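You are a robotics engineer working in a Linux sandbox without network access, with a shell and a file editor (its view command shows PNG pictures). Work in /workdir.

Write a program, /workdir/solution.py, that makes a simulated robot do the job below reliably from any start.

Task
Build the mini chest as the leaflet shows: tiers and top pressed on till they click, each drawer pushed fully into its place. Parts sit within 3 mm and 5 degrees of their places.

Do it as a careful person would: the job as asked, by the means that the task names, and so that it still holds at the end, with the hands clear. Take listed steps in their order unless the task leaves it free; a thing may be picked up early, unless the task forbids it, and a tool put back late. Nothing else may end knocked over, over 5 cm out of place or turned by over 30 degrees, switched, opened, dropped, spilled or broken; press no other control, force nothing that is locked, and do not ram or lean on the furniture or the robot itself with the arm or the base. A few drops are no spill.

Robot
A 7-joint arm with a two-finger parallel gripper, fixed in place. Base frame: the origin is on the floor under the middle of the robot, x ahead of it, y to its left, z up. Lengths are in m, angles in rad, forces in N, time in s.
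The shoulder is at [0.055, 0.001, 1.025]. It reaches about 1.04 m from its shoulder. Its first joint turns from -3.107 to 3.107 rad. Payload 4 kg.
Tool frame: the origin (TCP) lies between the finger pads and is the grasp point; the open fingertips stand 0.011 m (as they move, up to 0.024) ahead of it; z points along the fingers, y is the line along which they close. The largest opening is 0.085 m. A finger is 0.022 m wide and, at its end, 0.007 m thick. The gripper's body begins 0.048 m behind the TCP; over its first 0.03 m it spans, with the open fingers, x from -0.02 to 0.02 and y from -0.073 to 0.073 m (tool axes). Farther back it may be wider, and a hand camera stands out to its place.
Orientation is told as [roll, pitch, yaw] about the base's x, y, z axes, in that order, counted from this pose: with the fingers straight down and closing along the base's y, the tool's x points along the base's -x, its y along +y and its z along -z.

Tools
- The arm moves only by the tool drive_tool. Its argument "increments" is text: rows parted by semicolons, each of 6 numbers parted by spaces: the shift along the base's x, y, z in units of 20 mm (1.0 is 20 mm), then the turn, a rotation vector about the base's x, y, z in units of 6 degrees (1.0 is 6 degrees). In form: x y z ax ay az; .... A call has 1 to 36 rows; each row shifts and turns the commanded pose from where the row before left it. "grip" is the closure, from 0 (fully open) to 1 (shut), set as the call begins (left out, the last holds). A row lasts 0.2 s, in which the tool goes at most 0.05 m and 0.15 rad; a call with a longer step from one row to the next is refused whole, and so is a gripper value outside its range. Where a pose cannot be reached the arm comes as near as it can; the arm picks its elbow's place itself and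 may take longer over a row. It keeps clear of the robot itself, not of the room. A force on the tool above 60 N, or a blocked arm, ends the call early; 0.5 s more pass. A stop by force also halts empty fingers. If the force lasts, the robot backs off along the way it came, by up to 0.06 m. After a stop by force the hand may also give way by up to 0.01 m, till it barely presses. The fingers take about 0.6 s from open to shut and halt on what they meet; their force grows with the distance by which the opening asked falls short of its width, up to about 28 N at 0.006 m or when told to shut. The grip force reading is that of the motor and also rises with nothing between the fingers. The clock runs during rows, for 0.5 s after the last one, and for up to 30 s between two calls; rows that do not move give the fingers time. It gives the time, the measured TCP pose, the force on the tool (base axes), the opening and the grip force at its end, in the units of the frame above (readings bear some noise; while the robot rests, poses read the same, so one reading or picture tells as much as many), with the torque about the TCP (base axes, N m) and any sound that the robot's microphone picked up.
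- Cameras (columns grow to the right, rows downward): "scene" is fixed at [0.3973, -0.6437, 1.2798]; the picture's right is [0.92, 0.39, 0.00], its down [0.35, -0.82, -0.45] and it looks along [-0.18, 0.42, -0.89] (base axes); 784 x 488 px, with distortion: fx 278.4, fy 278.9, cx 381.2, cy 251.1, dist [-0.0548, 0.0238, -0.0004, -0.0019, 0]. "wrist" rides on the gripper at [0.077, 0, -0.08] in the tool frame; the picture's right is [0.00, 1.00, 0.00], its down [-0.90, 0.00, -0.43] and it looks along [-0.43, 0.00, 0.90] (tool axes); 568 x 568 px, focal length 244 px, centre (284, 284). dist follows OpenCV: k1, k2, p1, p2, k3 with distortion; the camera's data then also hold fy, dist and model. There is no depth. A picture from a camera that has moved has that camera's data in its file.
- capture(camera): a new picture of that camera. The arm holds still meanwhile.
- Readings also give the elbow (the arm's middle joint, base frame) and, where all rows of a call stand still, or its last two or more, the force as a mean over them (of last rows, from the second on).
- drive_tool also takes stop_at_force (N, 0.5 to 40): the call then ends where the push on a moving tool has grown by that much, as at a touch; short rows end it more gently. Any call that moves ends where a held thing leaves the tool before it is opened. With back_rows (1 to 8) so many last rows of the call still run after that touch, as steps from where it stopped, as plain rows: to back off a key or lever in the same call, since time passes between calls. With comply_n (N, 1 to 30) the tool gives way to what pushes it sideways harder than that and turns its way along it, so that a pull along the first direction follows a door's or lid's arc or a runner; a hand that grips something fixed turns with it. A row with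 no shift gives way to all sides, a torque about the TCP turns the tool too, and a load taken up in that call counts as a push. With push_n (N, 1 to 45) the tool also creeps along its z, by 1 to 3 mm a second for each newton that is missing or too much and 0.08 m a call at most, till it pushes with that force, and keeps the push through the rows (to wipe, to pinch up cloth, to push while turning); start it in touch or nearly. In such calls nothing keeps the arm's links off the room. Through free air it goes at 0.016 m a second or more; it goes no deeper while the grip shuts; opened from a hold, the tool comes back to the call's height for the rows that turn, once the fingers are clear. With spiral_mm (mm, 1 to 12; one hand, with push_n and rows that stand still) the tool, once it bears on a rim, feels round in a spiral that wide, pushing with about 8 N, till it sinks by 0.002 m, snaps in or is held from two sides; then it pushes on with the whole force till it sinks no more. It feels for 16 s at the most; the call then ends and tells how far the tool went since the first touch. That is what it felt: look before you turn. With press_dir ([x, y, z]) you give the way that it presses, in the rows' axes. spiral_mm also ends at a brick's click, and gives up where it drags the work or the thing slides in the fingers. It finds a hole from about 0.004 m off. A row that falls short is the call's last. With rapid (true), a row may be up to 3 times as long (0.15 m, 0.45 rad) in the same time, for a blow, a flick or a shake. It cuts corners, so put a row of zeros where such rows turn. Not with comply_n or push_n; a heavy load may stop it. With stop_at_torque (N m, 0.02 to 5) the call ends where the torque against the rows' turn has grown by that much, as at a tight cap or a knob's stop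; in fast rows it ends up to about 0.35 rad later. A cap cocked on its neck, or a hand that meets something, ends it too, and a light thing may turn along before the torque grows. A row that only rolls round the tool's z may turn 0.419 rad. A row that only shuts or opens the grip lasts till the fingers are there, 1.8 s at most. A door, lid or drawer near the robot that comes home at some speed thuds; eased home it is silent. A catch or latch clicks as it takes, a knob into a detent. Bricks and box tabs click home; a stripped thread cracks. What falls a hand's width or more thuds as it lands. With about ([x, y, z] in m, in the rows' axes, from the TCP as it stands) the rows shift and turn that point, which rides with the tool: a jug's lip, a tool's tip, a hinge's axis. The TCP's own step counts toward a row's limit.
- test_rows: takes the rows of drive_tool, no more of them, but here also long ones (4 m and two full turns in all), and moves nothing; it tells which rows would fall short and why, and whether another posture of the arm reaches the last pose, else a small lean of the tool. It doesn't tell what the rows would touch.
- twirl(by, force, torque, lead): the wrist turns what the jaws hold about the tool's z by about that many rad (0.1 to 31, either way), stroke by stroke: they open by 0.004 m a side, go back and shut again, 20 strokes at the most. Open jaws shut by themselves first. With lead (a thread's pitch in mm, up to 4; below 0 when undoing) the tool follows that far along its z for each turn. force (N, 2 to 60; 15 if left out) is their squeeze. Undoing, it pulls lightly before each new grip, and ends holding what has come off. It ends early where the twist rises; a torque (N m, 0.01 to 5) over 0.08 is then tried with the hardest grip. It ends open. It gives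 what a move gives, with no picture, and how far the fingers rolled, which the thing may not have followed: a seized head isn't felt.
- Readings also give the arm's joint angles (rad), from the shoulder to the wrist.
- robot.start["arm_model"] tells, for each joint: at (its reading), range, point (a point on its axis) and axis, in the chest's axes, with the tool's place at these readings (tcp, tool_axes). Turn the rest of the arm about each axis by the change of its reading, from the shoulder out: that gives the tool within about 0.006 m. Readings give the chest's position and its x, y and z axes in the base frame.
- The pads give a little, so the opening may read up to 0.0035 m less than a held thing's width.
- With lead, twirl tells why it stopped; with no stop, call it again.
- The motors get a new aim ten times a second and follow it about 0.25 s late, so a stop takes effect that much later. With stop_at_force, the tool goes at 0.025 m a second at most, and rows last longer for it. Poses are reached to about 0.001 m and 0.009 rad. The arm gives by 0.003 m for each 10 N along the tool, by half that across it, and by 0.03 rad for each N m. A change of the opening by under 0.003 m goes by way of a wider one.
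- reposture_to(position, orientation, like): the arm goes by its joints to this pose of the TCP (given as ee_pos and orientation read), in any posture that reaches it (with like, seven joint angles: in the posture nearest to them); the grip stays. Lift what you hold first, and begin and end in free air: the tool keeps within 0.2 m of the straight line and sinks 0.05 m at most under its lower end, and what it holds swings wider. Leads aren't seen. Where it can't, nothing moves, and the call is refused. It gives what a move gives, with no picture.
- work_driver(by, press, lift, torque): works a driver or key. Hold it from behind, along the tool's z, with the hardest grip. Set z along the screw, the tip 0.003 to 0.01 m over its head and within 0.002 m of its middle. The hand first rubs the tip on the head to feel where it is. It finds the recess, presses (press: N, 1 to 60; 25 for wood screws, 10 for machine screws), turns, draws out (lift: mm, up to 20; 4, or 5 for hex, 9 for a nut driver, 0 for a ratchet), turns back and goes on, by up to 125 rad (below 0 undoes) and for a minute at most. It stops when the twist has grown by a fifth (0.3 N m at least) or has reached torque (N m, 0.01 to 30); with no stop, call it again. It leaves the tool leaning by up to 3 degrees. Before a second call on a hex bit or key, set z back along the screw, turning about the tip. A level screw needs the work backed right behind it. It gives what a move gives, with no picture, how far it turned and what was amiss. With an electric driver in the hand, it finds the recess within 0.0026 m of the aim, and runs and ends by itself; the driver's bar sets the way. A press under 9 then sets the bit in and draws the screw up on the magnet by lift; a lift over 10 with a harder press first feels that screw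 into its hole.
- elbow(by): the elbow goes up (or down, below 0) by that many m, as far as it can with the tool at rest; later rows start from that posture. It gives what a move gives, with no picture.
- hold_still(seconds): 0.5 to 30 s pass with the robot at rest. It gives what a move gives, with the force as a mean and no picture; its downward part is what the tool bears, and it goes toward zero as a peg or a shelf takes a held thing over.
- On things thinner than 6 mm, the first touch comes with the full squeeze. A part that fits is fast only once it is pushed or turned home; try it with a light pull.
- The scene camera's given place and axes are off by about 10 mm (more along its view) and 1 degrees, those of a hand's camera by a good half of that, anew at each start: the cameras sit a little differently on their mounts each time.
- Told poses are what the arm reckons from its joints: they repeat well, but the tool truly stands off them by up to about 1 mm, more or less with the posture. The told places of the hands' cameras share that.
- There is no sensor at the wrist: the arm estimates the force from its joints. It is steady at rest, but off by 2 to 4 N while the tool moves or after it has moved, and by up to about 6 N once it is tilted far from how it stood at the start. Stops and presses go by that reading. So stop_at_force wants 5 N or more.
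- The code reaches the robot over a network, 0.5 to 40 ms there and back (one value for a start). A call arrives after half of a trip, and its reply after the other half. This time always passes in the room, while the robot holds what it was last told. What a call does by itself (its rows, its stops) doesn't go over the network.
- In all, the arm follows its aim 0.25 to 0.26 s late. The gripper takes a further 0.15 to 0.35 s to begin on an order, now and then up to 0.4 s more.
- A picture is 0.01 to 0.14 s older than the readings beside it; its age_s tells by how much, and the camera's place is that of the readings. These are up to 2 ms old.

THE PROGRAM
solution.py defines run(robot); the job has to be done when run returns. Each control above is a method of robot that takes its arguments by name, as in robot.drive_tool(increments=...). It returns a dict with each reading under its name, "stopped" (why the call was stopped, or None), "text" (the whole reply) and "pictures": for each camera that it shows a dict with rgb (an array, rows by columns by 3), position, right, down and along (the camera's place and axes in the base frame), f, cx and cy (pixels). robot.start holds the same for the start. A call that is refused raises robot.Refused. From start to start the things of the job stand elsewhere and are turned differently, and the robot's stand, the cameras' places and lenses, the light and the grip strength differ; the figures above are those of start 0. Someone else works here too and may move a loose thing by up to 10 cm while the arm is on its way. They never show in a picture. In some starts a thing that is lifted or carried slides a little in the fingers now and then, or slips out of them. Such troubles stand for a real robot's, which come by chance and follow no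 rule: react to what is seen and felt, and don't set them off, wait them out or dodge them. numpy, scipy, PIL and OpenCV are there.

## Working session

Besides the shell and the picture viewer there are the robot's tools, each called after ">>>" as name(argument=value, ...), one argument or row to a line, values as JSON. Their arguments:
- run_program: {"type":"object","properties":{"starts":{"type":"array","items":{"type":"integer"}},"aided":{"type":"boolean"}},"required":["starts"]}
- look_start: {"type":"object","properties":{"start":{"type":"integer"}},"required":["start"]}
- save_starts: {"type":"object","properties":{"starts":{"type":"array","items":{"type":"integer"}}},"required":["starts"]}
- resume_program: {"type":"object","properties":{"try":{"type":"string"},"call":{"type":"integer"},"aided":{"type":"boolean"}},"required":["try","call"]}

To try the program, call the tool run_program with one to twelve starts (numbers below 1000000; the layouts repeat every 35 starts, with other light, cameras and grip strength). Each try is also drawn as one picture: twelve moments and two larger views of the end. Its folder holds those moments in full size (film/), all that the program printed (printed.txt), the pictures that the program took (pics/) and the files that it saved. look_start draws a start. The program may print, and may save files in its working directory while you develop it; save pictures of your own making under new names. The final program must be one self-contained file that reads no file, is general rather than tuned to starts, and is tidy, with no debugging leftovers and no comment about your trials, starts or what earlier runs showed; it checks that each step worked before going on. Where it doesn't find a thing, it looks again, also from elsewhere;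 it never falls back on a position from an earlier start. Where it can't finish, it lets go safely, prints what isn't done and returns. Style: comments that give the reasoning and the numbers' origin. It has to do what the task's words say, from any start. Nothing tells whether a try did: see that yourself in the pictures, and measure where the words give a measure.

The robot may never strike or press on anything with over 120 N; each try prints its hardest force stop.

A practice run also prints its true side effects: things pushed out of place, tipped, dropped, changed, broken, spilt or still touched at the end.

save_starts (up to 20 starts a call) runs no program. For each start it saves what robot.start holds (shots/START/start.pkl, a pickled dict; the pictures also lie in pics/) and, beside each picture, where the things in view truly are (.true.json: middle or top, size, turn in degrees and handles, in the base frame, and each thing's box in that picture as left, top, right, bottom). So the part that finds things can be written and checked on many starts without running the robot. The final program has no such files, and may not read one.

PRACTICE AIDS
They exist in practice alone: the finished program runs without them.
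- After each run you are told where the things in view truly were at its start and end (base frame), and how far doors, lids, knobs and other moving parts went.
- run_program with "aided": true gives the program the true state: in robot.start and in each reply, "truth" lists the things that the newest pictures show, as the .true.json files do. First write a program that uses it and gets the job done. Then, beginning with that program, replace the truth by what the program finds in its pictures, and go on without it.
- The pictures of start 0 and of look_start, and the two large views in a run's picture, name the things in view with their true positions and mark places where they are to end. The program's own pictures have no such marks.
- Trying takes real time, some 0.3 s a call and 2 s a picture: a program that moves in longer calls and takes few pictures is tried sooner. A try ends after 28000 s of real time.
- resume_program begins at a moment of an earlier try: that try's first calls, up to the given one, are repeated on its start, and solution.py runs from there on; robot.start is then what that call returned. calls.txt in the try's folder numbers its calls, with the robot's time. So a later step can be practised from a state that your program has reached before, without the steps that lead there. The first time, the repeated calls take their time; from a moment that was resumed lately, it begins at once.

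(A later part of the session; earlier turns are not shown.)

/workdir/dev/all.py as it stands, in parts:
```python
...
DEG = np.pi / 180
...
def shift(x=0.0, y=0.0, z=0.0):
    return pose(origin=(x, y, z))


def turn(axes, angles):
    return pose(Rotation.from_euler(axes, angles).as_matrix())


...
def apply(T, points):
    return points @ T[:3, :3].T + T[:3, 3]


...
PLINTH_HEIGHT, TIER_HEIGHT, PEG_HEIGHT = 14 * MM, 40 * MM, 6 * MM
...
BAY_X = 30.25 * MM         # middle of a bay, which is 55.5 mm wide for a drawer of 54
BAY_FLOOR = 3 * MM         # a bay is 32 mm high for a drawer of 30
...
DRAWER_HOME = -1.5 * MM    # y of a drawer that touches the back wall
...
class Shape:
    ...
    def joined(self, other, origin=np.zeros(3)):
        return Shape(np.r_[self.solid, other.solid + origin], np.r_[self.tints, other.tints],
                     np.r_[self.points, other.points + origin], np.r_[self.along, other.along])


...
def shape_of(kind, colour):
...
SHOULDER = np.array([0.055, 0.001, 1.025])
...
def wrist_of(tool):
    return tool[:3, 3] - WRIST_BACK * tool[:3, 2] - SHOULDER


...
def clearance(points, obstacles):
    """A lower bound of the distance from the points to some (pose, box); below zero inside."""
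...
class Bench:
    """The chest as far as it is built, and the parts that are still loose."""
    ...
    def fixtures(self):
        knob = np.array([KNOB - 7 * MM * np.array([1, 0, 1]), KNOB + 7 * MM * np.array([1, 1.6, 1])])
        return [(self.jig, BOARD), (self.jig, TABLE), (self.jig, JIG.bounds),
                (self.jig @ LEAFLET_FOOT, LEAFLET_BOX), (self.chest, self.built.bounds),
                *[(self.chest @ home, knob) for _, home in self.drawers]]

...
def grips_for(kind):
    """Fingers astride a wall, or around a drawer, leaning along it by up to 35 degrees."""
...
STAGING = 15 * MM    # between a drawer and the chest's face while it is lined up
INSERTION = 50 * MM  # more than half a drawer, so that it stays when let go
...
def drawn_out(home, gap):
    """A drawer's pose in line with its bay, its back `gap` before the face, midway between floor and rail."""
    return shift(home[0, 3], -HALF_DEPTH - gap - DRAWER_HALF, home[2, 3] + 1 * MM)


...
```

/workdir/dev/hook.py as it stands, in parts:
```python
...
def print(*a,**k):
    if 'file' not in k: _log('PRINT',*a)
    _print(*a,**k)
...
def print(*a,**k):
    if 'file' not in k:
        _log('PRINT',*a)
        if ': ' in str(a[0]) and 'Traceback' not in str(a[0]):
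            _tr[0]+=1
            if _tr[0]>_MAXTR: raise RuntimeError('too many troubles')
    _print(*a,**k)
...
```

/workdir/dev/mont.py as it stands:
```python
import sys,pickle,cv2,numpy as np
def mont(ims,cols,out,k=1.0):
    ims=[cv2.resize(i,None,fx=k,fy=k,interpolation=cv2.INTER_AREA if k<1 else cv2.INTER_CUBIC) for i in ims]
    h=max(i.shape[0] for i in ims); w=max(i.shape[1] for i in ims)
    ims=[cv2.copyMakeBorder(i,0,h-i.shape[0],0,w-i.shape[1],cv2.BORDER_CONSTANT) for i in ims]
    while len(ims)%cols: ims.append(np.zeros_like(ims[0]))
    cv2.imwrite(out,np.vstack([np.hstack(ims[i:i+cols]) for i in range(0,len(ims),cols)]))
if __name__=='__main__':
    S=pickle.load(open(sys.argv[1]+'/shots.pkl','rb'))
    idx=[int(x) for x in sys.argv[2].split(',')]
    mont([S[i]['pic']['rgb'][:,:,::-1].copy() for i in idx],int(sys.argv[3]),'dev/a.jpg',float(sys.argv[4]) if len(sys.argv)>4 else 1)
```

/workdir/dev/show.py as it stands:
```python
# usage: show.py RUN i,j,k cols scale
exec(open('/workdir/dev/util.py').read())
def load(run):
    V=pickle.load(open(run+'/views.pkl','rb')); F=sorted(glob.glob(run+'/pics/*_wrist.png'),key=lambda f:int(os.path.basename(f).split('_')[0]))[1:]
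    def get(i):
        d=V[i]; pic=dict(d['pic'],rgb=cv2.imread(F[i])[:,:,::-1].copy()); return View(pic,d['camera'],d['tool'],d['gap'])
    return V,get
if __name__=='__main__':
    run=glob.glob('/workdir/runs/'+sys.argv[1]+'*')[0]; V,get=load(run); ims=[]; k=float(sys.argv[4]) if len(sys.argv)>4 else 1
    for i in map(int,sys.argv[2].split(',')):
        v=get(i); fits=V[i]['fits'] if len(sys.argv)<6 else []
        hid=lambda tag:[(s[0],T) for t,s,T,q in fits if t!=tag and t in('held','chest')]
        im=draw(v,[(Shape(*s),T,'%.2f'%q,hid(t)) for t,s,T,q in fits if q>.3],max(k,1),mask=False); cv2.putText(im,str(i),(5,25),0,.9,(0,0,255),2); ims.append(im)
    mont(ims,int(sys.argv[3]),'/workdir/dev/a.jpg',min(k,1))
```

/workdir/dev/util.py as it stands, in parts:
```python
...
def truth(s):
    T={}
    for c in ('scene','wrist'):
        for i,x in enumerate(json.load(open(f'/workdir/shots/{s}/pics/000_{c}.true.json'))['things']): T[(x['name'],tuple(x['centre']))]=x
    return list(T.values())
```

View /workdir/dev/a.jpg

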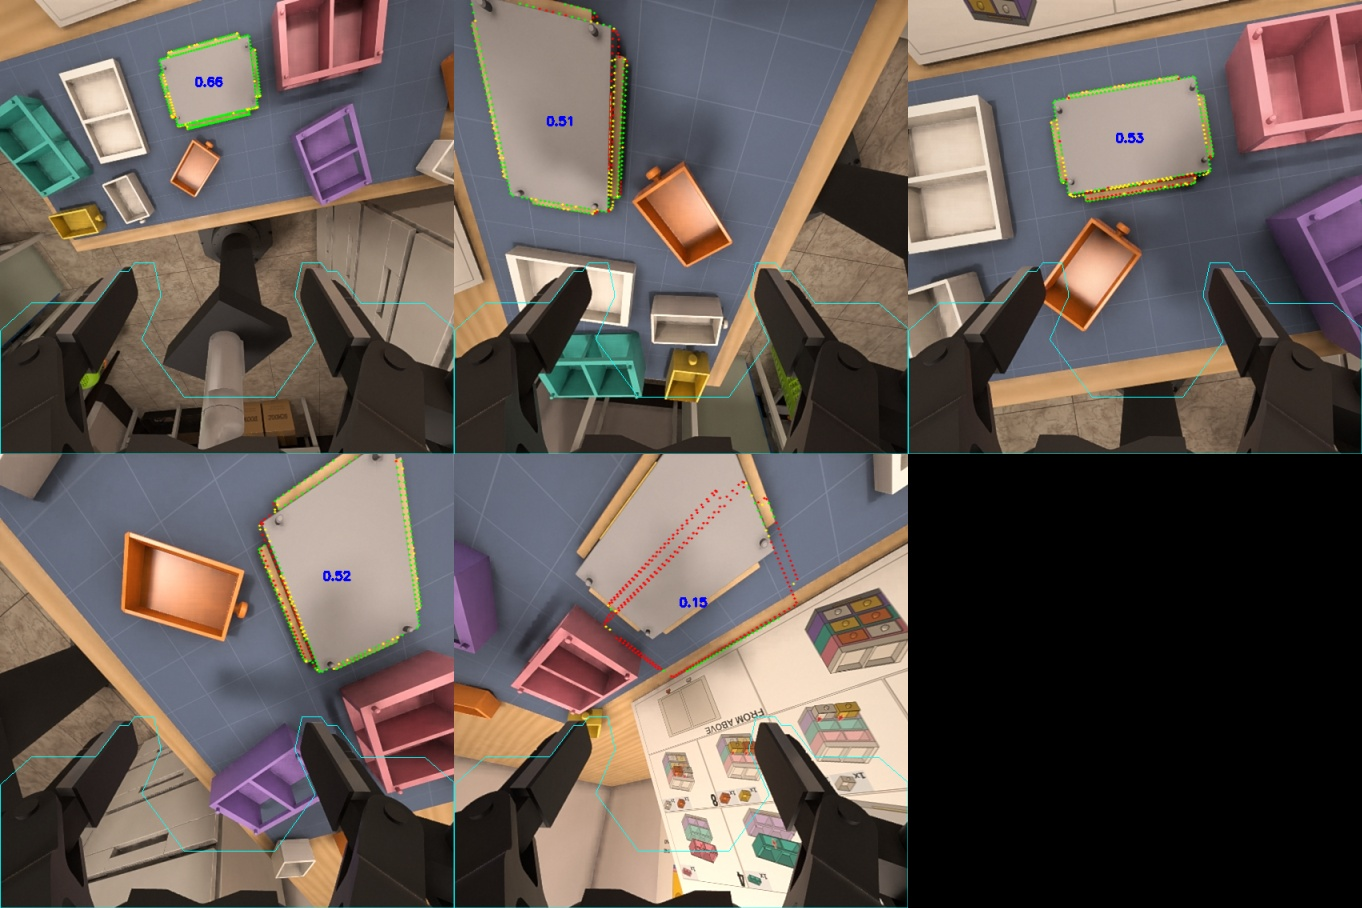

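```bash
cd /workdir; s=11; grep -n "CAL" runs/024_start$s/log.txt; cut -c1-200 runs/024_start$s/log.txt | awk '/STEP left drawer of row 1/{f=1} f' | head -30; echo; s=13; cut -c1-170 runs/024_start$s/log.txt | grep -E "STEP|PRINT|TAKE|PUT|OUT|CAL|HEARD|REPOS"
```

```text
53:  26.2 CAL (560.3 -64.1 729.0 | 0.0 0.0 -89.9) (-2.6 3.3 2.8 | 1.2 -0.1 0.3)
 176.9 STEP left drawer of row 1 cpu 16 wall 261
 176.9   test True 1.0s
 176.9 TAKE white drawer (-82.4 -153.5 0.7 | 0.1 0.0 -122.4) grip w 54 lean 10 final True
 187.0   move 38 {'opening': 0.085, 'rest': 2} at [-116.  -132.    82.7] err [-1.5  1.2 -1.4] F [ 0.3 -0.  -0.3] gap 0.0851 q [-0.1  0.2  0.8  0.6]   8.4s
 187.0 view 17
 187.0     meas white drawer q 0.80 vis 1.00 fill 0.94 (-82.6 -153.7 0.4 | -0.2 -0.0 -122.4) 
 188.5   move 1 {'opening': 0.067, 'rest': 3} at [-113.1 -134.3   73.8] err [-0.1  0.2 -0.3] F [ 0.7  0.7 -1.3] gap 0.0671 q [-0.1  0.3  0.7  0.6]   1.3s
 191.0   move 1 {'stop_at_force': 9} at [-106.3 -139.1   29.4] err [ 0.2 -0.5 -0.4] F [-0.5  0.  -0.1] gap 0.0671 q [-0.1  0.3  0.6  0.5]   2.1s
 193.6   move 1 {'opening': 0, 'rest': 3} at [-106.5 -138.6   29.8] err [-0.1  0.2  0.2] F [ 1.1  0.3 -0.7] gap 0.0539 q [-0.1  0.3  0.6  0.5]   3.6s
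 193.6 PUT white drawer (-150.0 -148.0 0.0 | 0.0 0.0 -90.0)
 193.6   test True 0.2s
 196.5   move 9 {'opening': None, 'rest': 2} at [-178.5 -147.9   59. ] err [-0.1  0.1 -0.3] F [-0.7 -0.4 -0.1] gap 0.0539 q [-0.2  0.5  0.6  0.7]   3.6s
 196.5 view 18
 196.5     held q 0.69 vis 0.78 (-0.1 -0.7 1.0 | -0.5 -0.1 0.0) in chest (-149.0 -147.7 30.6 | -0.4 0.1 -89.2)
 197.5   move 1 {} at [-178.2 -147.7   42.5] err [-0.2  0.4 -0.6] F [ 1.5 -0.5 -1.3] gap 0.0539 q [-0.1  0.5  0.6  0.7]   1.8s
 199.0   move 1 {'stop_at_force': 6} at [-177.6 -148.2   29.8] err [ 0.4 -0.1  2.2] F [ 0.1 -0.3 -0.7] gap 0.0539 q [-0.1  0.5  0.5  0.7]  stopped in row 2: the force on the tool changed by as much as
 200.7   move 1 {'opening': 0.067, 'rest': 3} at [-177.6 -148.2   29.8] err [0. 0. 0.] F [-0.2 -0.3 -1.2] gap 0.0669 q [-0.1  0.5  0.5  0.7]   1.9s
 201.8   move 1 {} at [-186.1 -148.    73.8] err [-0.2  0.3 -0.2] F [ 0.6 -0.3  0.3] gap 0.0669 q [-0.2  0.4  0.7  0.7]   1.1s
 201.8 PRINT left drawer of row 1: the yellow drawer cannot be taken so that it can be built in
 201.8 PRINT left drawer of row 1: the yellow drawer cannot be taken so that it can be built in
 201.8 PRINT left drawer of row 1: the yellow drawer cannot be taken so that it can be built in
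 201.8   test True 0.4s
 206.3   move 18 {'opening': 0.085, 'rest': 2} at [-307.9 -303.1  219.4] err [ 0.1 -0.4 -0.6] F [-0.1 -0.9 -1.4] gap 0.0851 q [-0.1  0.   0.9 -0.9]   3.8s
 206.3 view 19
 206.3     meas yellow drawer q 0.73 vis 1.00 fill 0.96 (-306.0 -227.1 -10.6 | 1.0 -8.3 88.5) search
 206.3     meas yellow drawer q 0.17 vis 1.00 fill 0.73 (-265.6 -230.4 -12.0 | 0.5 3.3 -91.3) search
 206.3     meas yellow drawer q 0.22 vis 1.00 fill 0.75 (-341.7 -228.8 -10.8 | 2.7 -3.0 88.7) search
 206.3     meas white drawer q 0.82 vis 1.00 fill 0.94 (-148.6 -146.7 0.2 | -0.2 0.3 -89.7) search
 206.3     meas white drawer q 0.36 vis 0.90 fill 0.96 (-440.3 -126.3 -0.0 | -1.7 11.9 -90.0) search
 206.3     meas white drawer q 0.36 vis 0.90 fill 0.96 (-440.3 -126.3 -0.0 | -1.7 11.9 -90.0) search

   0.0 STEP finding the plinth cpu 1 wall 1
  25.5 CAL (527.6 -406.5 727.6 | 0.0 0.0 -134.8) (3.0 5.7 -2.0 | -0.4 0.3 -0.1)
  25.5 STEP purple tier cpu 12 wall 61
  43.4 REPOSTURE [-0.787, 0.206, -0.08, 1.524, 0.014, 1.41, -0.007] None 0
  74.8 TAKE purple tier (145.7 -147.8 -0.0 | 0.0 0.0 142.1) grip w 5 lean 0 final True
 100.1 HEARD snap
 105.7 STEP teal tier cpu 25 wall 161
 105.7 TAKE teal tier (-350.3 69.2 0.4 | 0.0 0.0 -90.2) grip w 4 lean -15 final False
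 120.7 PUT teal tier (-330.0 6.0 0.0 | 0.0 0.0 -90.0)
 128.3 TAKE teal tier (-330.0 6.0 0.0 | 0.0 0.0 -90.0) grip w 5 lean -10 final True
 149.1 HEARD snap
 154.5 STEP pink tier cpu 27 wall 233
 161.5 TAKE pink tier (171.4 14.5 -0.0 | -0.1 -0.0 0.0) grip w 5 lean 0 final True
 182.0 HEARD snap
 187.6 STEP top cpu 29 wall 279
 187.6 TAKE white top (-30.5 -140.9 0.2 | -0.0 0.1 155.9) grip w 5 lean 0 final True
 194.4 PRINT top: the white top lies otherwise than it seemed
 194.4 PRINT top: no grip reaches the white top
 194.4 PRINT top: no grip reaches the white top
 217.5 TAKE white top (-32.0 -142.1 0.4 | -0.0 0.0 156.0) grip w 5 lean 0 final True
 241.6 HEARD snap
 247.2 STEP look at the chest cpu 37 wall 363
 255.3 STEP left drawer of row 1 cpu 38 wall 371
 255.3 TAKE yellow drawer (-329.5 -116.6 -9.4 | -0.3 -0.8 97.1) grip w 54 lean 10 final True
 272.2 PUT yellow drawer (-330.0 -126.0 0.0 | 0.0 0.0 90.0)
 279.8 TAKE yellow drawer (-330.0 -126.0 0.0 | 0.0 0.0 90.0) grip w 54 lean 25 final True
 322.6 OUT yellow drawer -0.1 fill 0.91
 322.6 STEP right drawer of row 1 cpu 41 wall 467
 322.6 TAKE white drawer (-200.6 -128.0 1.4 | -0.0 0.1 -26.5) grip w 54 lean 25 final True
 364.9 OUT white drawer 0.1 fill 0.87
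 364.9 STEP left drawer of row 2 cpu 43 wall 522
 364.9 TAKE orange drawer (-175.2 12.6 0.1 | 0.0 0.1 -26.0) grip w 54 lean 10 final True
 400.9 OUT orange drawer inf fill 0.83
 416.9 OUT orange drawer inf fill 0.81
 432.7 OUT orange drawer inf fill 0.83
 432.7 PRINT left drawer of row 2: the orange drawer does not go fully home
 443.7 REPOSTURE [-0.806, 0.206, -0.11, 1.525, 0.026, 1.408, -0.017] None 0
 450.9 OUT orange drawer -0.1 fill 0.82
 450.9 STEP right drawer of row 2 cpu 46 wall 617
 450.9 TAKE yellow drawer (380.8 83.2 -11.2 | -3.2 1.6 102.0) grip w 54 lean -35 final False
 468.5 PUT yellow drawer (240.0 28.0 0.0 | 0.0 0.0 90.0)
 476.7 TAKE yellow drawer (240.0 28.0 0.0 | 0.0 0.0 90.0) grip w 54 lean 10 final True
 512.6 OUT yellow drawer 0.1 fill 0.85
 512.6 STEP left drawer of row 3 cpu 48 wall 691
 523.7 REPOSTURE [-0.744, 0.204, -0.028, 1.525, 0.005, 1.41, 0.002] None 0
 523.7 TAKE white drawer (408.6 -178.4 -4.2 | -6.6 -3.0 -111.7) grip w 54 lean 10 final True
 568.9 OUT white drawer -0.5 fill 0.91
 568.9 STEP right drawer of row 3 cpu 50 wall 743
 568.9 TAKE orange drawer (330.5 -62.1 0.9 | -0.0 -0.1 -90.0) grip w 54 lean 10 final True
 574.0 PRINT right drawer of row 3: the orange drawer lies otherwise than it seemed
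 574.0 TAKE orange drawer (329.9 -61.3 0.5 | 0.6 0.1 90.0) grip w 54 lean 10 final True
 581.0 PRINT right drawer of row 3: the orange drawer lies otherwise than it seemed
 581.0 PRINT right drawer of row 3: no grip reaches the orange drawer
 586.1 TAKE orange drawer (333.2 -63.7 -9.6 | 2.3 -0.4 -90.1) grip w 54 lean 0 final False
 591.5 PRINT right drawer of row 3: the orange drawer lies otherwise than it seemed
 591.5 TAKE orange drawer (330.1 -61.3 1.0 | 0.2 -0.1 90.1) grip w 54 lean 10 final True
 598.7 PRINT right drawer of row 3: the orange drawer lies otherwise than it seemed
 598.7 PRINT right drawer of row 3: no grip reaches the orange drawer
 598.7 PRINT right drawer of row 3: no grip reaches the orange drawer
```

```bash
cd /workdir; for s in 7 8 12 10; do echo == $s; cut -c1-170 runs/024_start$s/log.txt | grep -E "PRINT|TAKE|PUT|CAL|REPOS|END"; done
```

```text
== 7
  25.4 CAL (350.8 -441.7 727.5 | 0.0 0.0 -135.0) (0.3 4.6 -1.6 | -0.8 -0.6 -0.0)
  41.3 REPOSTURE [-1.047, 0.206, -0.066, 1.525, 0.014, 1.407, 0.0] None 0
  58.2 TAKE purple tier (225.9 -164.2 0.0 | -0.0 0.1 98.1) grip w 5 lean 0 final True
  86.4 TAKE teal tier (-304.3 132.0 -3.5 | -3.7 2.7 35.0) grip w 10 lean -5 final False
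 101.4 PUT teal tier (-300.0 28.0 0.0 | 0.0 0.0 0.0)
 112.1 TAKE teal tier (-300.0 28.0 0.0 | 0.0 0.0 0.0) grip w 5 lean 0 final True
 133.5 TAKE pink tier (161.6 -8.8 0.2 | -0.0 -0.0 -171.5) grip w 5 lean 0 final True
 160.1 TAKE white top (-158.9 14.6 -0.0 | 0.1 0.0 -89.9) grip w 5 lean 0 final True
 207.5 REPOSTURE [-0.977, 0.206, 0.024, 1.522, -0.007, 1.414, 0.017] None 1
 215.2 TAKE white drawer (6.8 -144.9 0.6 | 0.0 0.0 86.6) grip w 54 lean 10 final True
 226.8 PUT white drawer (150.0 -126.0 0.0 | 0.0 0.0 90.0)
 235.1 TAKE yellow drawer (359.0 52.3 0.1 | 0.1 -0.0 -89.5) grip w 54 lean 25 final True
 251.8 PRINT left drawer of row 1: the yellow drawer slipped out of the fingers
 254.7 TAKE yellow drawer (350.8 -59.8 0.3 | 0.0 -0.0 -134.6) grip w 54 lean 25 final True
 301.7 PRINT right drawer of row 1: it found no way there; nothing moved
 315.0 REPOSTURE [-1.044, 0.211, -0.059, 1.517, 0.009, 1.417, 0.003] None 1
 315.0 TAKE white drawer (150.6 -124.8 0.5 | -0.1 -0.0 90.2) grip w 54 lean 25 final True
 355.0 TAKE orange drawer (-310.2 -79.0 0.3 | 0.0 0.1 82.4) grip w 54 lean 10 final True
 392.3 TAKE yellow drawer (-307.3 -199.1 0.3 | -0.0 0.0 54.9) grip w 54 lean 10 final True
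 429.1 TAKE white drawer (-165.9 -187.2 1.2 | -0.0 0.1 -28.8) grip w 54 lean 10 final True
 480.7 TAKE orange drawer (80.1 -224.0 -0.1 | 1.2 15.0 -84.7) grip w 54 lean 0 final False
 497.9 PUT orange drawer (180.0 -170.0 0.0 | 0.0 0.0 -90.0)
 505.8 TAKE orange drawer (180.0 -170.0 0.0 | 0.0 0.0 -90.0) grip w 54 lean 10 final True
 521.3 PRINT right drawer of row 3: the orange drawer slipped out of the fingers
 526.6 TAKE orange drawer (44.0 -141.2 0.6 | 0.1 0.0 89.4) grip w 54 lean 10 final True
 531.8 PRINT right drawer of row 3: the orange drawer lies otherwise than it seemed
 531.8 TAKE orange drawer (139.1 -158.6 1.2 | 0.0 0.2 89.2) grip w 54 lean 10 final True
 570.6 PRINT The chest is built.
 570.6 END cpu 35 wall 742
== 8
  24.1 CAL (421.3 -442.0 727.9 | 0.0 0.0 -135.1) (-4.1 3.2 6.5 | 0.6 0.0 0.5)
  39.4 REPOSTURE [-0.974, 0.208, -0.106, 1.522, 0.026, 1.41, -0.014] None 1
  55.9 TAKE purple tier (-0.8 -172.7 0.5 | -0.1 0.1 98.5) grip w 5 lean 0 final True
  90.6 TAKE teal tier (-311.8 42.4 0.4 | -0.0 0.1 127.5) grip w 5 lean 0 final True
 117.9 TAKE pink tier (382.5 -55.6 0.0 | 1.1 -6.7 168.3) grip w 5 lean -5 final True
 148.4 TAKE white top (-159.5 13.4 0.2 | 0.1 0.1 -90.0) grip w 5 lean 0 final True
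 159.0 PRINT top: the white top lies otherwise than it seemed
 159.0 TAKE white top (-138.3 -7.1 0.6 | 0.0 0.0 -90.2) grip w 5 lean 0 final True
 183.6 TAKE yellow drawer (-288.7 -191.1 0.2 | -0.0 -0.0 45.5) grip w 54 lean 25 final True
 240.9 REPOSTURE [-0.986, 0.208, -0.122, 1.524, 0.024, 1.41, -0.016] None 1
 240.9 TAKE white drawer (318.9 -198.7 0.4 | 0.0 -0.1 -166.6) grip w 54 lean 25 final True
 285.6 PRINT left drawer of row 2: it found no way there; nothing moved
 286.8 PRINT left drawer of row 2: it found no way there; nothing moved
 288.0 PRINT left drawer of row 2: it found no way there; nothing moved
 299.9 REPOSTURE [-0.962, 0.208, -0.091, 1.52, 0.021, 1.414, -0.009] None 0
 314.8 TAKE orange drawer (-329.8 -80.8 0.8 | -0.2 -0.1 89.9) grip w 54 lean 10 final True
 354.3 TAKE yellow drawer (165.0 -188.0 1.3 | 0.1 -0.0 -26.3) grip w 54 lean 10 final True
 390.2 TAKE white drawer (-129.9 -159.7 0.7 | -0.0 -0.1 -168.2) grip w 54 lean 10 final True
 433.7 TAKE orange drawer (326.4 131.3 -2.9 | 6.6 1.5 167.7) grip w 54 lean -25 final False
 448.2 PUT orange drawer (270.0 6.0 0.0 | 0.0 0.0 -150.0)
 457.6 TAKE orange drawer (270.0 6.0 0.0 | 0.0 0.0 -150.0) grip w 54 lean 10 final True
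 500.6 PRINT The chest is built.
 500.6 END cpu 31 wall 716
== 12
  25.3 CAL (491.7 -371.4 728.2 | 0.0 0.0 -135.0) (3.6 4.8 -3.8 | -0.3 -0.6 0.2)
  40.4 REPOSTURE [-0.801, 0.204, -0.11, 1.525, 0.024, 1.41, -0.017] None 1
  56.6 TAKE purple tier (124.8 -158.4 0.5 | 0.1 0.0 -130.0) grip w 5 lean 0 final True
  83.3 TAKE teal tier (-341.6 74.4 0.2 | 0.0 -0.0 -88.6) grip w 5 lean -20 final True
 109.5 TAKE pink tier (172.6 14.9 0.1 | -0.1 -0.1 -0.0) grip w 5 lean 0 final True
 136.7 TAKE white top (-149.1 -12.6 0.3 | 0.1 -0.0 -72.3) grip w 5 lean 0 final True
 176.1 REPOSTURE [-0.817, 0.211, -0.127, 1.517, 0.026, 1.419, -0.017] None 0
 176.1 TAKE yellow drawer (-325.4 -201.4 0.2 | -0.0 -0.0 -53.3) grip w 54 lean 25 final True
 214.9 TAKE white drawer (369.5 -205.3 0.1 | 0.0 -0.0 -118.3) grip w 54 lean 25 final True
 271.5 REPOSTURE [-0.756, 0.208, -0.051, 1.522, 0.01, 1.414, -0.002] None 1
 271.5 TAKE orange drawer (-329.2 -80.1 0.6 | -0.0 0.1 90.0) grip w 54 lean 10 final True
 314.4 TAKE yellow drawer (331.6 91.8 0.3 | -0.0 -0.1 90.8) grip w 3 lean -5 final False
 328.5 PUT yellow drawer (300.0 28.0 0.0 | 0.0 0.0 90.0)
 336.5 TAKE yellow drawer (300.0 28.0 0.0 | 0.0 0.0 90.0) grip w 54 lean 10 final True
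 374.4 TAKE white drawer (-221.8 -172.2 1.0 | -0.1 -0.1 18.0) grip w 54 lean 10 final True
 418.7 TAKE orange drawer (407.5 -79.1 -2.2 | -5.1 4.7 -46.1) grip w 54 lean 10 final True
 458.1 PRINT The chest is built.
 458.1 END cpu 26 wall 665
== 10
  24.1 CAL (491.6 -442.1 727.6 | 0.0 0.0 -134.9) (-1.3 -2.3 -4.4 | -0.3 0.4 -0.4)
  39.7 REPOSTURE [-0.864, 0.208, -0.073, 1.524, 0.012, 1.412, 0.0] None 1
  44.0 TAKE purple tier (204.0 -178.6 0.4 | -0.1 0.0 -93.4) grip w 5 lean 0 final True
  70.0 TAKE teal tier (-335.3 30.4 0.1 | 0.1 0.4 -0.0) grip w 5 lean -10 final True
  78.0 PRINT teal tier: the teal tier lies otherwise than it seemed
  78.0 TAKE teal tier (-308.0 30.2 0.4 | 0.1 -0.0 0.0) grip w 5 lean -10 final True
 127.9 TAKE pink tier (203.9 -19.4 0.5 | 0.0 0.1 -28.1) grip w 5 lean 0 final True
 151.6 TAKE white top (-159.5 14.9 0.4 | 0.3 0.1 -90.1) grip w 5 lean 0 final True
 179.1 TAKE yellow drawer (-330.3 -174.9 0.1 | -0.0 0.0 90.2) grip w 54 lean 25 final True
 189.3 PRINT left drawer of row 1: the yellow drawer is not where it was
 194.4 TAKE yellow drawer (-330.6 -174.6 1.5 | -0.1 -0.0 90.1) grip w 54 lean 25 final True
 200.1 PRINT left drawer of row 1: the yellow drawer is not where it was
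 205.1 TAKE yellow drawer (-330.1 -174.5 1.4 | -0.1 -0.0 90.0) grip w 54 lean 25 final True
 210.9 PRINT left drawer of row 1: the yellow drawer is not where it was
 223.8 TAKE yellow drawer (-329.7 -174.2 2.0 | -2.4 -0.3 90.0) grip w 54 lean 25 final True
 266.1 PRINT right drawer of row 1: it found no way there; nothing moved
 276.2 REPOSTURE [-0.878, 0.208, -0.094, 1.524, 0.021, 1.41, -0.01] None 0
 276.2 TAKE white drawer (-147.9 -203.4 -0.0 | 0.0 0.0 -147.6) grip w 54 lean 25 final True
 280.9 PRINT right drawer of row 1: the white drawer is not where it was
 284.3 TAKE white drawer (-146.9 -203.1 0.3 | 0.0 0.0 -147.7) grip w 54 lean 25 final True
 288.3 PRINT right drawer of row 1: the white drawer is not where it was
 303.1 TAKE white drawer (-146.2 -203.2 0.2 | 0.0 0.0 -147.8) grip w 54 lean 25 final True
 309.4 PRINT right drawer of row 1: the white drawer is not where it was
 312.8 TAKE white drawer (-147.1 -203.3 0.2 | 0.0 -0.0 -147.7) grip w 54 lean 25 final True
 316.8 PRINT right drawer of row 1: the white drawer is not where it was
 320.2 TAKE white drawer (-146.5 -203.3 0.2 | 0.0 0.0 -147.8) grip w 54 lean 25 final True
 324.1 PRINT right drawer of row 1: the white drawer is not where it was
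 327.4 TAKE white drawer (-146.9 -203.2 0.2 | 0.0 0.0 -147.8) grip w 54 lean 25 final True
 331.4 PRINT right drawer of row 1: the white drawer is not where it was
 331.4 END cpu 32 wall 501
```

```bash
cd /workdir; cat > dev/t11.py <<'E'
exec(open('/workdir/dev/util.py').read())
import collections
P=[]
for s in range(35):
    for x in truth(s):
        if x['name']=='drawer plinth': P.append((round(float(np.linalg.norm(np.array(x['centre'][:2])-SHOULDER[:2])),3),s,x['centre'])); break
for p in sorted(P): print(p,end=' ')
print()
jig=shift(.5603,-.0641,.729)@turn('z',-np.pi/2)
b=Bench(jig)
for k,c in (('tier','purple'),('tier','teal'),('tier','pink'),('top','white')):
    b.built=b.built.joined(shape_of(k,c),np.array([0,0,b.height])); b.height+=TIER_HEIGHT
G=[g for g in grips_for('drawer') if g.final]
for row in range(3):
  for side in (-1,1):
    home = shift(side * BAY_X, DRAWER_HOME, PLINTH_HEIGHT + row * TIER_HEIGHT + BAY_FLOOR)
    for g in G:
        print(row,side,round(g.lean/DEG),[(round(np.linalg.norm(wrist_of(jig@drawn_out(home,gap)@g.pose)),3), round(1000*clearance(apply(jig@drawn_out(home,gap)@g.pose,g.skin),b.fixtures()),1)) for gap in (STAGING,-INSERTION)])
E
python3 dev/t11.py | sed 's/np.float64//g'
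```

```text
(0.509, 11, [0.56, -0.065, 0.739]) (0.518, 30, [0.56, -0.115, 0.739]) (0.525, 33, [0.386, -0.406, 0.739]) (0.532, 7, [0.35, -0.442, 0.739]) (0.559, 24, [0.61, -0.065, 0.739]) (0.567, 6, [0.61, -0.115, 0.739]) (0.571, 1, [0.456, -0.406, 0.739]) (0.573, 12, [0.491, -0.371, 0.739]) (0.574, 34, [0.492, -0.371, 0.739]) (0.575, 3, [0.421, -0.442, 0.739]) (0.575, 22, [0.421, -0.442, 0.739]) (0.581, 17, [0.386, -0.477, 0.739]) (0.581, 21, [0.386, -0.477, 0.739]) (0.593, 32, [0.35, -0.513, 0.739]) (0.622, 10, [0.492, -0.442, 0.739]) (0.622, 28, [0.491, -0.442, 0.739]) (0.623, 23, [0.527, -0.406, 0.739]) (0.623, 29, [0.527, -0.406, 0.739]) (0.624, 4, [0.456, -0.477, 0.739]) (0.63, 9, [0.421, -0.512, 0.739]) (0.672, 2, [0.527, -0.477, 0.739]) (0.673, 31, [0.562, -0.442, 0.739]) (0.674, 14, [0.492, -0.512, 0.739]) 
0 -1 10 [((0.327), (29.3)), ((0.391), (-15.9))]
0 -1 15 [((0.299), (28.3)), ((0.363), (-12.7))]
0 -1 20 [((0.271), (27.5)), ((0.335), (-2.9))]
0 -1 25 [((0.243), (27.4)), ((0.307), (7.0))]
0 -1 30 [((0.217), (27.3)), ((0.281), (9.6))]
0 1 10 [((0.339), (29.3)), ((0.401), (-15.9))]
0 1 15 [((0.312), (28.3)), ((0.373), (-12.7))]
0 1 20 [((0.285), (27.5)), ((0.346), (-2.9))]
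0 1 25 [((0.259), (27.4)), ((0.32), (7.0))]
0 1 30 [((0.234), (27.3)), ((0.295), (9.6))]
1 -1 10 [((0.337), (42.7)), ((0.399), (4.8))]
1 -1 15 [((0.308), (52.3)), ((0.37), (7.7))]
1 -1 20 [((0.28), (62.1)), ((0.342), (8.3))]
1 -1 25 [((0.252), (67.4)), ((0.314), (8.9))]
1 -1 30 [((0.224), (67.3)), ((0.286), (9.6))]
1 1 10 [((0.348), (42.7)), ((0.409), (4.8))]
1 1 15 [((0.321), (52.3)), ((0.381), (7.7))]
1 1 20 [((0.293), (62.1)), ((0.353), (8.3))]
1 1 25 [((0.267), (67.4)), ((0.326), (8.9))]
1 1 30 [((0.241), (67.3)), ((0.3), (9.6))]
2 -1 10 [((0.35), (61.1)), ((0.411), (4.8))]
2 -1 15 [((0.322), (64.8)), ((0.382), (7.7))]
2 -1 20 [((0.294), (69.7)), ((0.354), (8.3))]
2 -1 25 [((0.266), (72.0)), ((0.325), (8.9))]
2 -1 30 [((0.238), (74.6)), ((0.297), (9.6))]
2 1 10 [((0.361), (61.1)), ((0.42), (4.8))]
2 1 15 [((0.334), (64.8)), ((0.392), (7.7))]
2 1 20 [((0.307), (69.7)), ((0.365), (8.3))]
2 1 25 [((0.28), (72.0)), ((0.337), (8.9))]
2 1 30 [((0.254), (74.6)), ((0.31), (9.6))]
```

```bash
cd /workdir; s=13; cut -c1-210 runs/024_start$s/log.txt | awk '/STEP top/{f=1} f' | head -24; cut -c1-210 runs/024_start$s/log.txt | awk '/STEP right drawer of row 3/{f=1} f' | head -44
```

```text
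 187.6 STEP top cpu 29 wall 279
 187.6   test True 0.2s
 187.6   test True 0.4s
 187.6 TAKE white top (-30.5 -140.9 0.2 | -0.0 0.1 155.9) grip w 5 lean 0 final True
 194.4   move 25 {'opening': 0.085, 'rest': 2} at [ -31.3 -142.1   85.8] err [ 0.2  0.6 -0.9] F [ 0.8  2.2 -0.7] gap 0.0853 q [-0.6  0.6  0.9  2.1]   5.1s
 194.4 view 20
 194.4     meas white top q 0.40 vis 0.98 fill 0.78 (-33.0 -142.2 0.5 | -0.1 0.0 156.0) 
 194.4     meas white top q 0.47 vis 0.98 fill 0.87 (-28.8 -132.3 -13.6 | -1.3 -0.5 156.2) 
 194.4     meas white drawer q 0.69 vis 0.46 fill 0.90 (-201.9 -127.6 0.1 | 0.0 -0.1 -26.6) 
 194.4 PRINT top: the white top lies otherwise than it seemed
 194.4 PRINT top: no grip reaches the white top
 194.4 PRINT top: no grip reaches the white top
 194.4   test True 1.0s
 201.3   move 25 {'opening': 0.085, 'rest': 2} at [ -29.  -210.2  220.3] err [-0.3 -0.9  0.3] F [ 0.9  2.2 -0.5] gap 0.0853 q [ 0.  -0.   1.  -0.2]   5.1s
 201.3 view 21
 201.3     meas white top q 0.46 vis 1.00 fill 0.83 (-32.0 -142.1 0.4 | -0.0 0.0 156.0) search
 201.3     meas white top q 0.27 vis 0.83 fill 0.94 (-355.7 -299.4 -0.0 | 5.0 0.9 -110.6) search
 201.3     meas white top q 0.36 vis 0.92 fill 0.96 (-128.8 -296.8 0.0 | -0.0 -0.0 179.4) search
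 201.3     meas white top q 0.17 vis 0.94 fill 0.87 (47.1 -320.7 0.0 | 0.0 0.0 -88.0) search
 201.3     meas white drawer q 0.59 vis 1.00 fill 0.87 (-200.3 -128.0 0.7 | -0.1 -0.0 -26.4) search
 201.3     meas white drawer q 0.18 vis 0.90 fill 0.92 (312.8 -293.4 -0.1 | 0.0 0.0 36.8) search
 201.3     meas white drawer q 0.18 vis 0.90 fill 0.92 (312.8 -293.4 -0.1 | 0.0 0.0 36.8) search
 201.3   test True 1.2s
 206.2   move 13 {'opening': 0.085, 'rest': 2} at [-321.7 -190.3  220.9] err [ 0.6 -0.8  0.9] F [-0.9  1.1 -2.4] gap 0.0853 q [-0.1  0.   1.3 -0.7]   3.0s
 568.9 STEP right drawer of row 3 cpu 50 wall 743
 568.9   test True 0.4s
 568.9   test True 0.2s
 568.9 TAKE orange drawer (330.5 -62.1 0.9 | -0.0 -0.1 -90.0) grip w 54 lean 10 final True
 574.0   move 18 {'opening': 0.085, 'rest': 2} at [292.5 -62.2  84.1] err [-0.  -0.2 -0.3] F [-0.1  1.5 -1.4] gap 0.0853 q [-0.2  0.4  1.   1.7]   3.3s
 574.0 view 59
 574.0     meas orange drawer q 0.43 vis 1.00 fill 0.86 (329.9 -61.3 0.5 | 0.6 0.1 90.0) 
 574.0     meas orange drawer q 0.43 vis 1.00 fill 0.86 (329.9 -61.3 0.5 | 0.6 0.1 90.0) 
 574.0 PRINT right drawer of row 3: the orange drawer lies otherwise than it seemed
 574.0   test True 0.3s
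 574.0   test True 0.2s
 574.0 TAKE orange drawer (329.9 -61.3 0.5 | 0.6 0.1 90.0) grip w 54 lean 10 final True
 581.0   move 29 {'opening': 0.085, 'rest': 2} at [369.1 -60.7  83.7] err [0.3 0.5 0.1] F [-0.4  2.  -1.4] gap 0.0853 q [ 0.3 -0.4  1.4 -0.8]   4.3s
 581.0 view 60
 581.0     meas orange drawer q 0.50 vis 1.00 fill 0.89 (325.6 -63.7 -4.8 | -1.1 -0.1 -89.4) 
 581.0     meas orange drawer q 0.52 vis 1.00 fill 0.92 (322.2 -62.0 -13.1 | 1.0 0.3 -89.9) 
 581.0 PRINT right drawer of row 3: the orange drawer lies otherwise than it seemed
 581.0 PRINT right drawer of row 3: no grip reaches the orange drawer
 581.0   test True 0.4s
 586.1   move 18 {'opening': 0.085, 'rest': 2} at [ 322.2 -138.3  220.1] err [-0.   0.6  0.1] F [ 0.9  0.5 -1.3] gap 0.0853 q [ 0.  -0.   1.3  0.6]   3.1s
 586.1 view 61
 586.1     meas orange drawer q 0.56 vis 1.00 fill 0.94 (333.2 -63.7 -9.6 | 2.3 -0.4 -90.1) search
 586.1     meas orange drawer q 0.36 vis 1.00 fill 0.87 (359.0 -58.6 -23.8 | 5.9 6.6 -89.4) search
 586.1     meas orange drawer q 0.07 vis 1.00 fill 0.54 (289.2 -62.1 -9.5 | 1.4 -2.4 89.5) search
 586.1   test True 0.9s
 586.1 TAKE orange drawer (333.2 -63.7 -9.6 | 2.3 -0.4 -90.1) grip w 54 lean 0 final False
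 591.5   move 17 {'opening': 0.085, 'rest': 2} at [304.8 -64.3  74.2] err [-0.1 -1.3  0.3] F [ 0.3  3.  -1.3] gap 0.0853 q [-0.3  0.3  1.   1.8]   2.9s
 591.5 view 62
 591.5     meas orange drawer q 0.52 vis 1.00 fill 0.90 (330.1 -61.3 1.0 | 0.2 -0.1 90.1) 
 591.5     meas orange drawer q 0.52 vis 1.00 fill 0.90 (330.1 -61.3 1.0 | 0.2 -0.1 90.1) 
 591.5 PRINT right drawer of row 3: the orange drawer lies otherwise than it seemed
 591.5   test True 0.3s
 591.5   test True 0.2s
 591.5 TAKE orange drawer (330.1 -61.3 1.0 | 0.2 -0.1 90.1) grip w 54 lean 10 final True
 598.7   move 30 {'opening': 0.085, 'rest': 2} at [366.9 -61.   84.8] err [-1.5  0.3  0.5] F [-0.4  0.2 -1.5] gap 0.0853 q [ 0.3 -0.4  1.4 -0.8]   4.6s
 598.7 view 63
 598.7     meas orange drawer q 0.48 vis 1.00 fill 0.90 (326.9 -64.0 -3.6 | -0.5 -1.3 -88.7) 
 598.7     meas orange drawer q 0.51 vis 1.00 fill 0.93 (322.6 -62.1 -13.2 | 1.3 -0.1 -90.0) 
 598.7 PRINT right drawer of row 3: the orange drawer lies otherwise than it seemed
 598.7 PRINT right drawer of row 3: no grip reaches the orange drawer
 598.7 PRINT right drawer of row 3: no grip reaches the orange drawer
 598.7 Traceback (most recent call last):
  File "solution.py", line 1480, in persist
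    step(*arguments)
```

```bash
cd /workdir; grep -n -B8 "OUT orange drawer inf" runs/024_start13/log.txt | grep view; python3 dev/show.py 024_start13 20,21,59,60,61,62 3 1; cp dev/a.jpg dev/b.jpg;  python3 dev/show.py 024_start13 20,59 2 1.5 raw
```

```text
498- 400.9 view 43
510- 416.9 view 44
522- 432.7 view 45
```

View /workdir/dev/b.jpg

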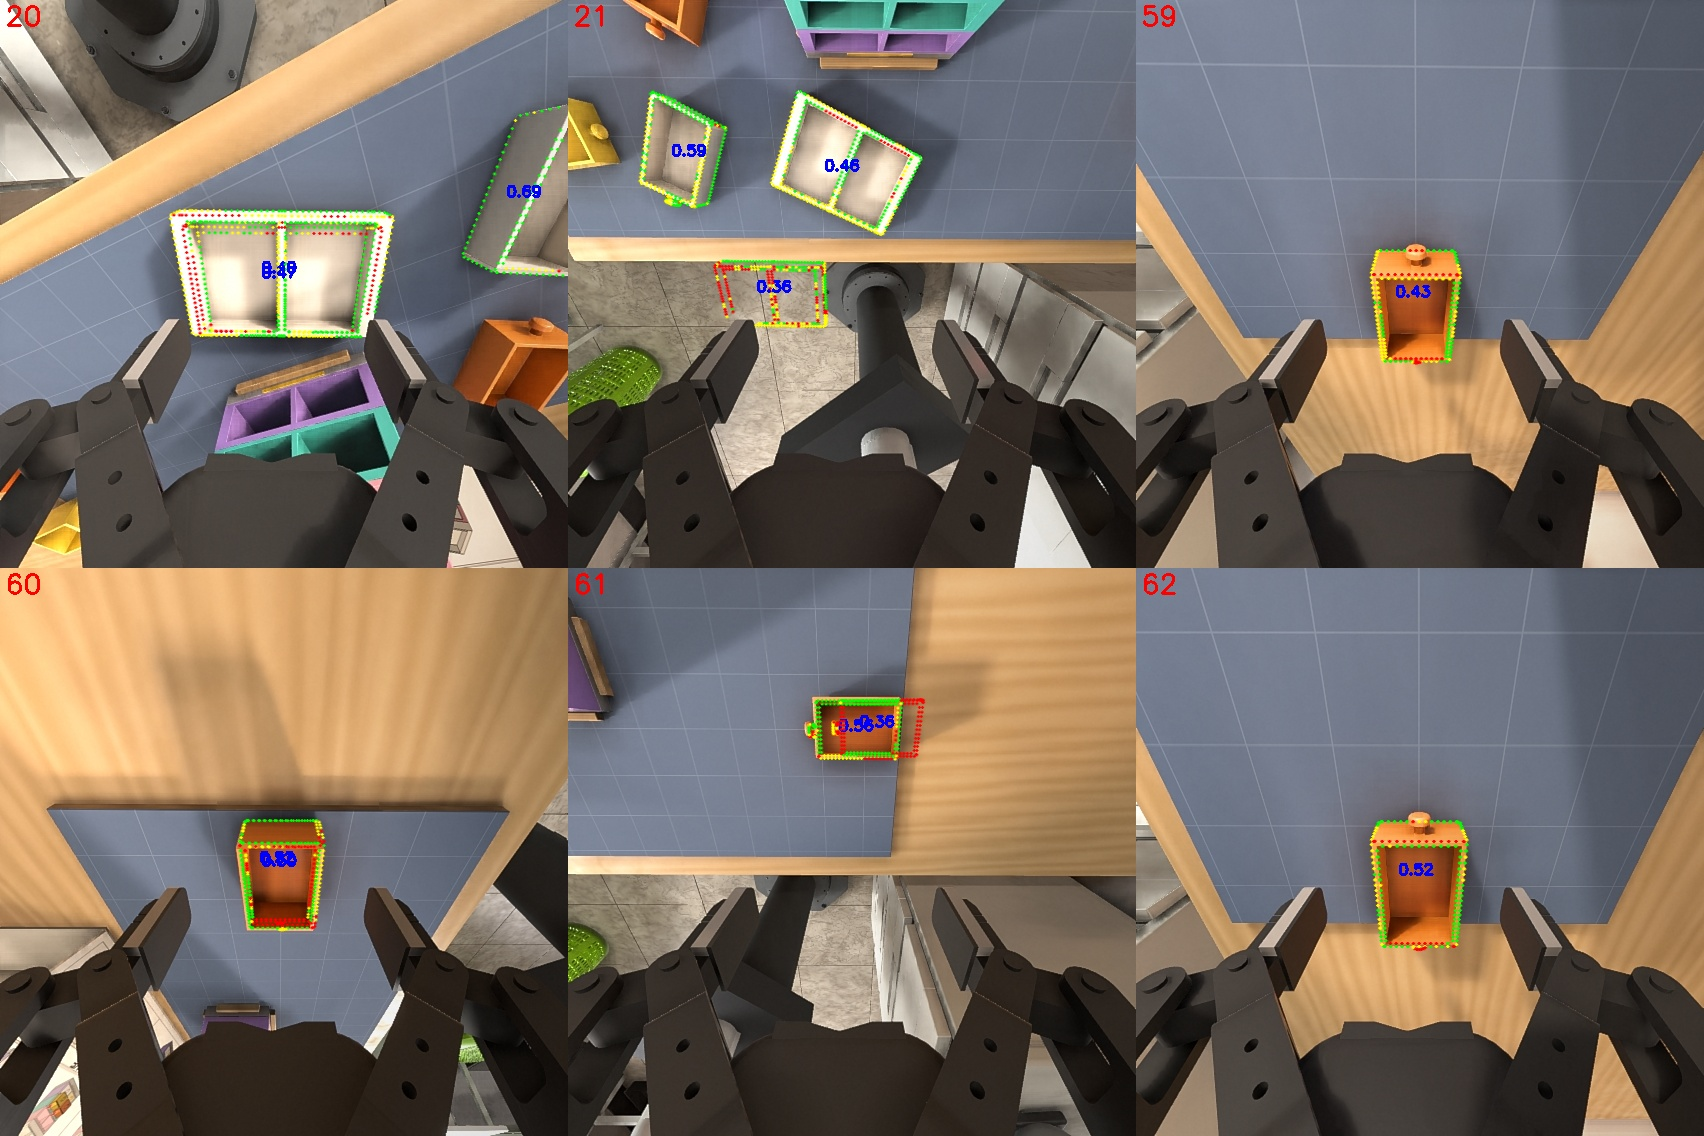

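View /workdir/dev/a.jpg

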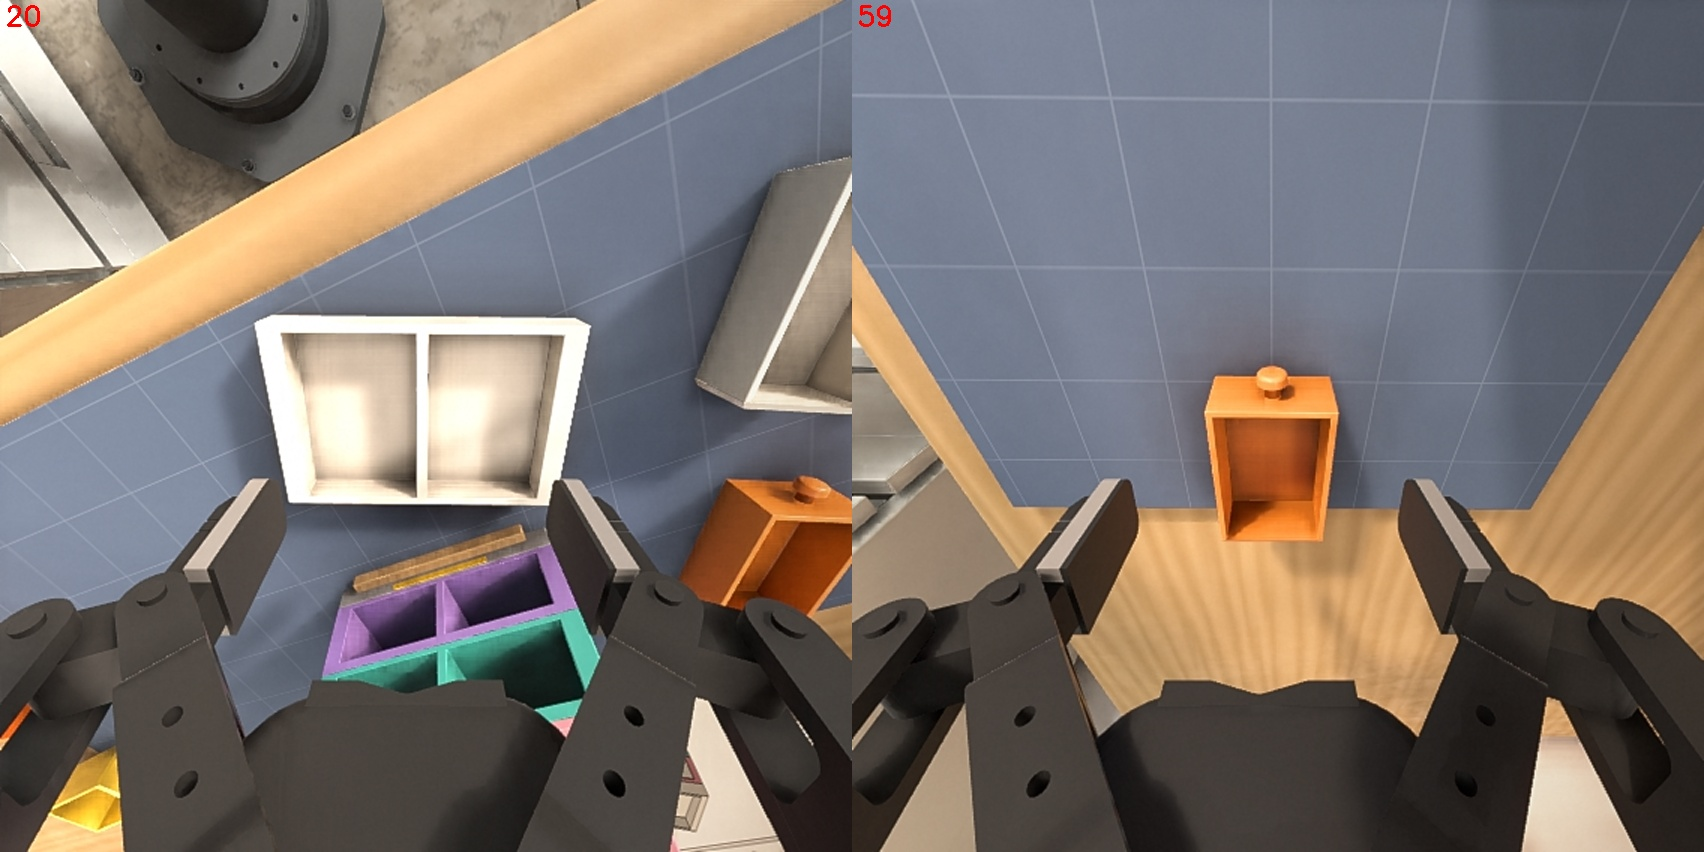

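```bash
cd /workdir; cat dev/shares.py; python3 dev/shares.py 024_start13 20,59,43 3 1; python3 - <<'E'
import sys; sys.argv=['x']; __name__='m'
exec(open('/workdir/dev/show.py').read())
V,get=load('/workdir/runs/024_start13')
for i,pts in ((20,[(180,250),(280,214),(230,270),(320,300),(100,250),(100,200)]),(59,[(260,262),(280,300),(280,350),(243,300),(280,252),(280,400),(280,150),(500,400),(312,320)])):
    v=get(i); im=v.picture['rgb'].astype(float)
    for u,w in pts:
        p=im[w,u]; l=np.log(p+4); print(i,(u,w),p,np.round([l[0]-l[1],l[2]-l[1]],2),np.round(v.shares[w,u],2))
E
```

```text
# usage: shares.py RUN i,j colour
exec(open('/workdir/dev/show.py').read().split("if __name__")[0])
run=glob.glob('/workdir/runs/'+sys.argv[1]+'*')[0]; V,get=load(run); ims=[]
pal=np.array([(120,80,40),(90,140,190),(255,255,255),(0,255,255),(0,120,255),(200,0,130),(150,170,0),(180,120,255)],float)
for i in map(int,sys.argv[2].split(',')):
    v=get(i); ims+=[v.picture['rgb'][:,:,::-1].copy(),(v.shares@pal).astype(np.uint8)]
mont(ims,int(sys.argv[3]),'/workdir/dev/a.jpg',float(sys.argv[4]))
20 (180, 250) [255. 255. 255.] [0. 0.] [0.72 0.   0.25 0.   0.   0.   0.   0.  ]
20 (280, 214) [254. 253. 233.] [ 0.   -0.08] [0.22 0.   0.73 0.   0.   0.   0.   0.  ]
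20 (230, 270) [255. 255. 240.] [ 0.   -0.06] [0.31 0.   0.64 0.   0.   0.   0.   0.  ]
20 (320, 300) [250. 230. 204.] [ 0.08 -0.12] [0.01 0.   0.96 0.   0.   0.   0.   0.  ]
20 (100, 250) [157. 168. 187.] [-0.07  0.1 ] [0.97 0.   0.   0.   0.   0.   0.   0.  ]
20 (100, 200) [254. 213. 146.] [ 0.17 -0.37] [0.   0.87 0.06 0.   0.   0.   0.   0.  ]
59 (260, 262) [255. 160.  70.] [ 0.46 -0.8 ] [0.   0.   0.   0.03 0.74 0.   0.   0.  ]
59 (280, 300) [182.  88.  37.] [ 0.7  -0.81] [0.   0.   0.   0.   0.97 0.   0.   0.  ]
59 (280, 350) [255. 147.  55.] [ 0.54 -0.94] [0.   0.   0.   0.   0.91 0.   0.   0.  ]
59 (243, 300) [183.  83.  15.] [ 0.77 -1.52] [0.   0.   0.   0.   0.96 0.   0.   0.  ]
59 (280, 252) [255. 206. 130.] [ 0.21 -0.45] [0.   0.92 0.   0.   0.   0.   0.   0.  ]
59 (280, 400) [223. 168. 107.] [ 0.28 -0.44] [0.   0.97 0.   0.   0.   0.   0.   0.  ]
59 (280, 150) [125. 132. 148.] [-0.05  0.11] [0.97 0.   0.   0.   0.   0.   0.   0.  ]
59 (500, 400) [66. 46. 28.] [ 0.34 -0.45] [0.   0.96 0.01 0.   0.   0.   0.   0.  ]
59 (312, 320) [212. 101.  27.] [ 0.72 -1.22] [0.   0.   0.   0.   0.96 0.   0.   0.  ]
```

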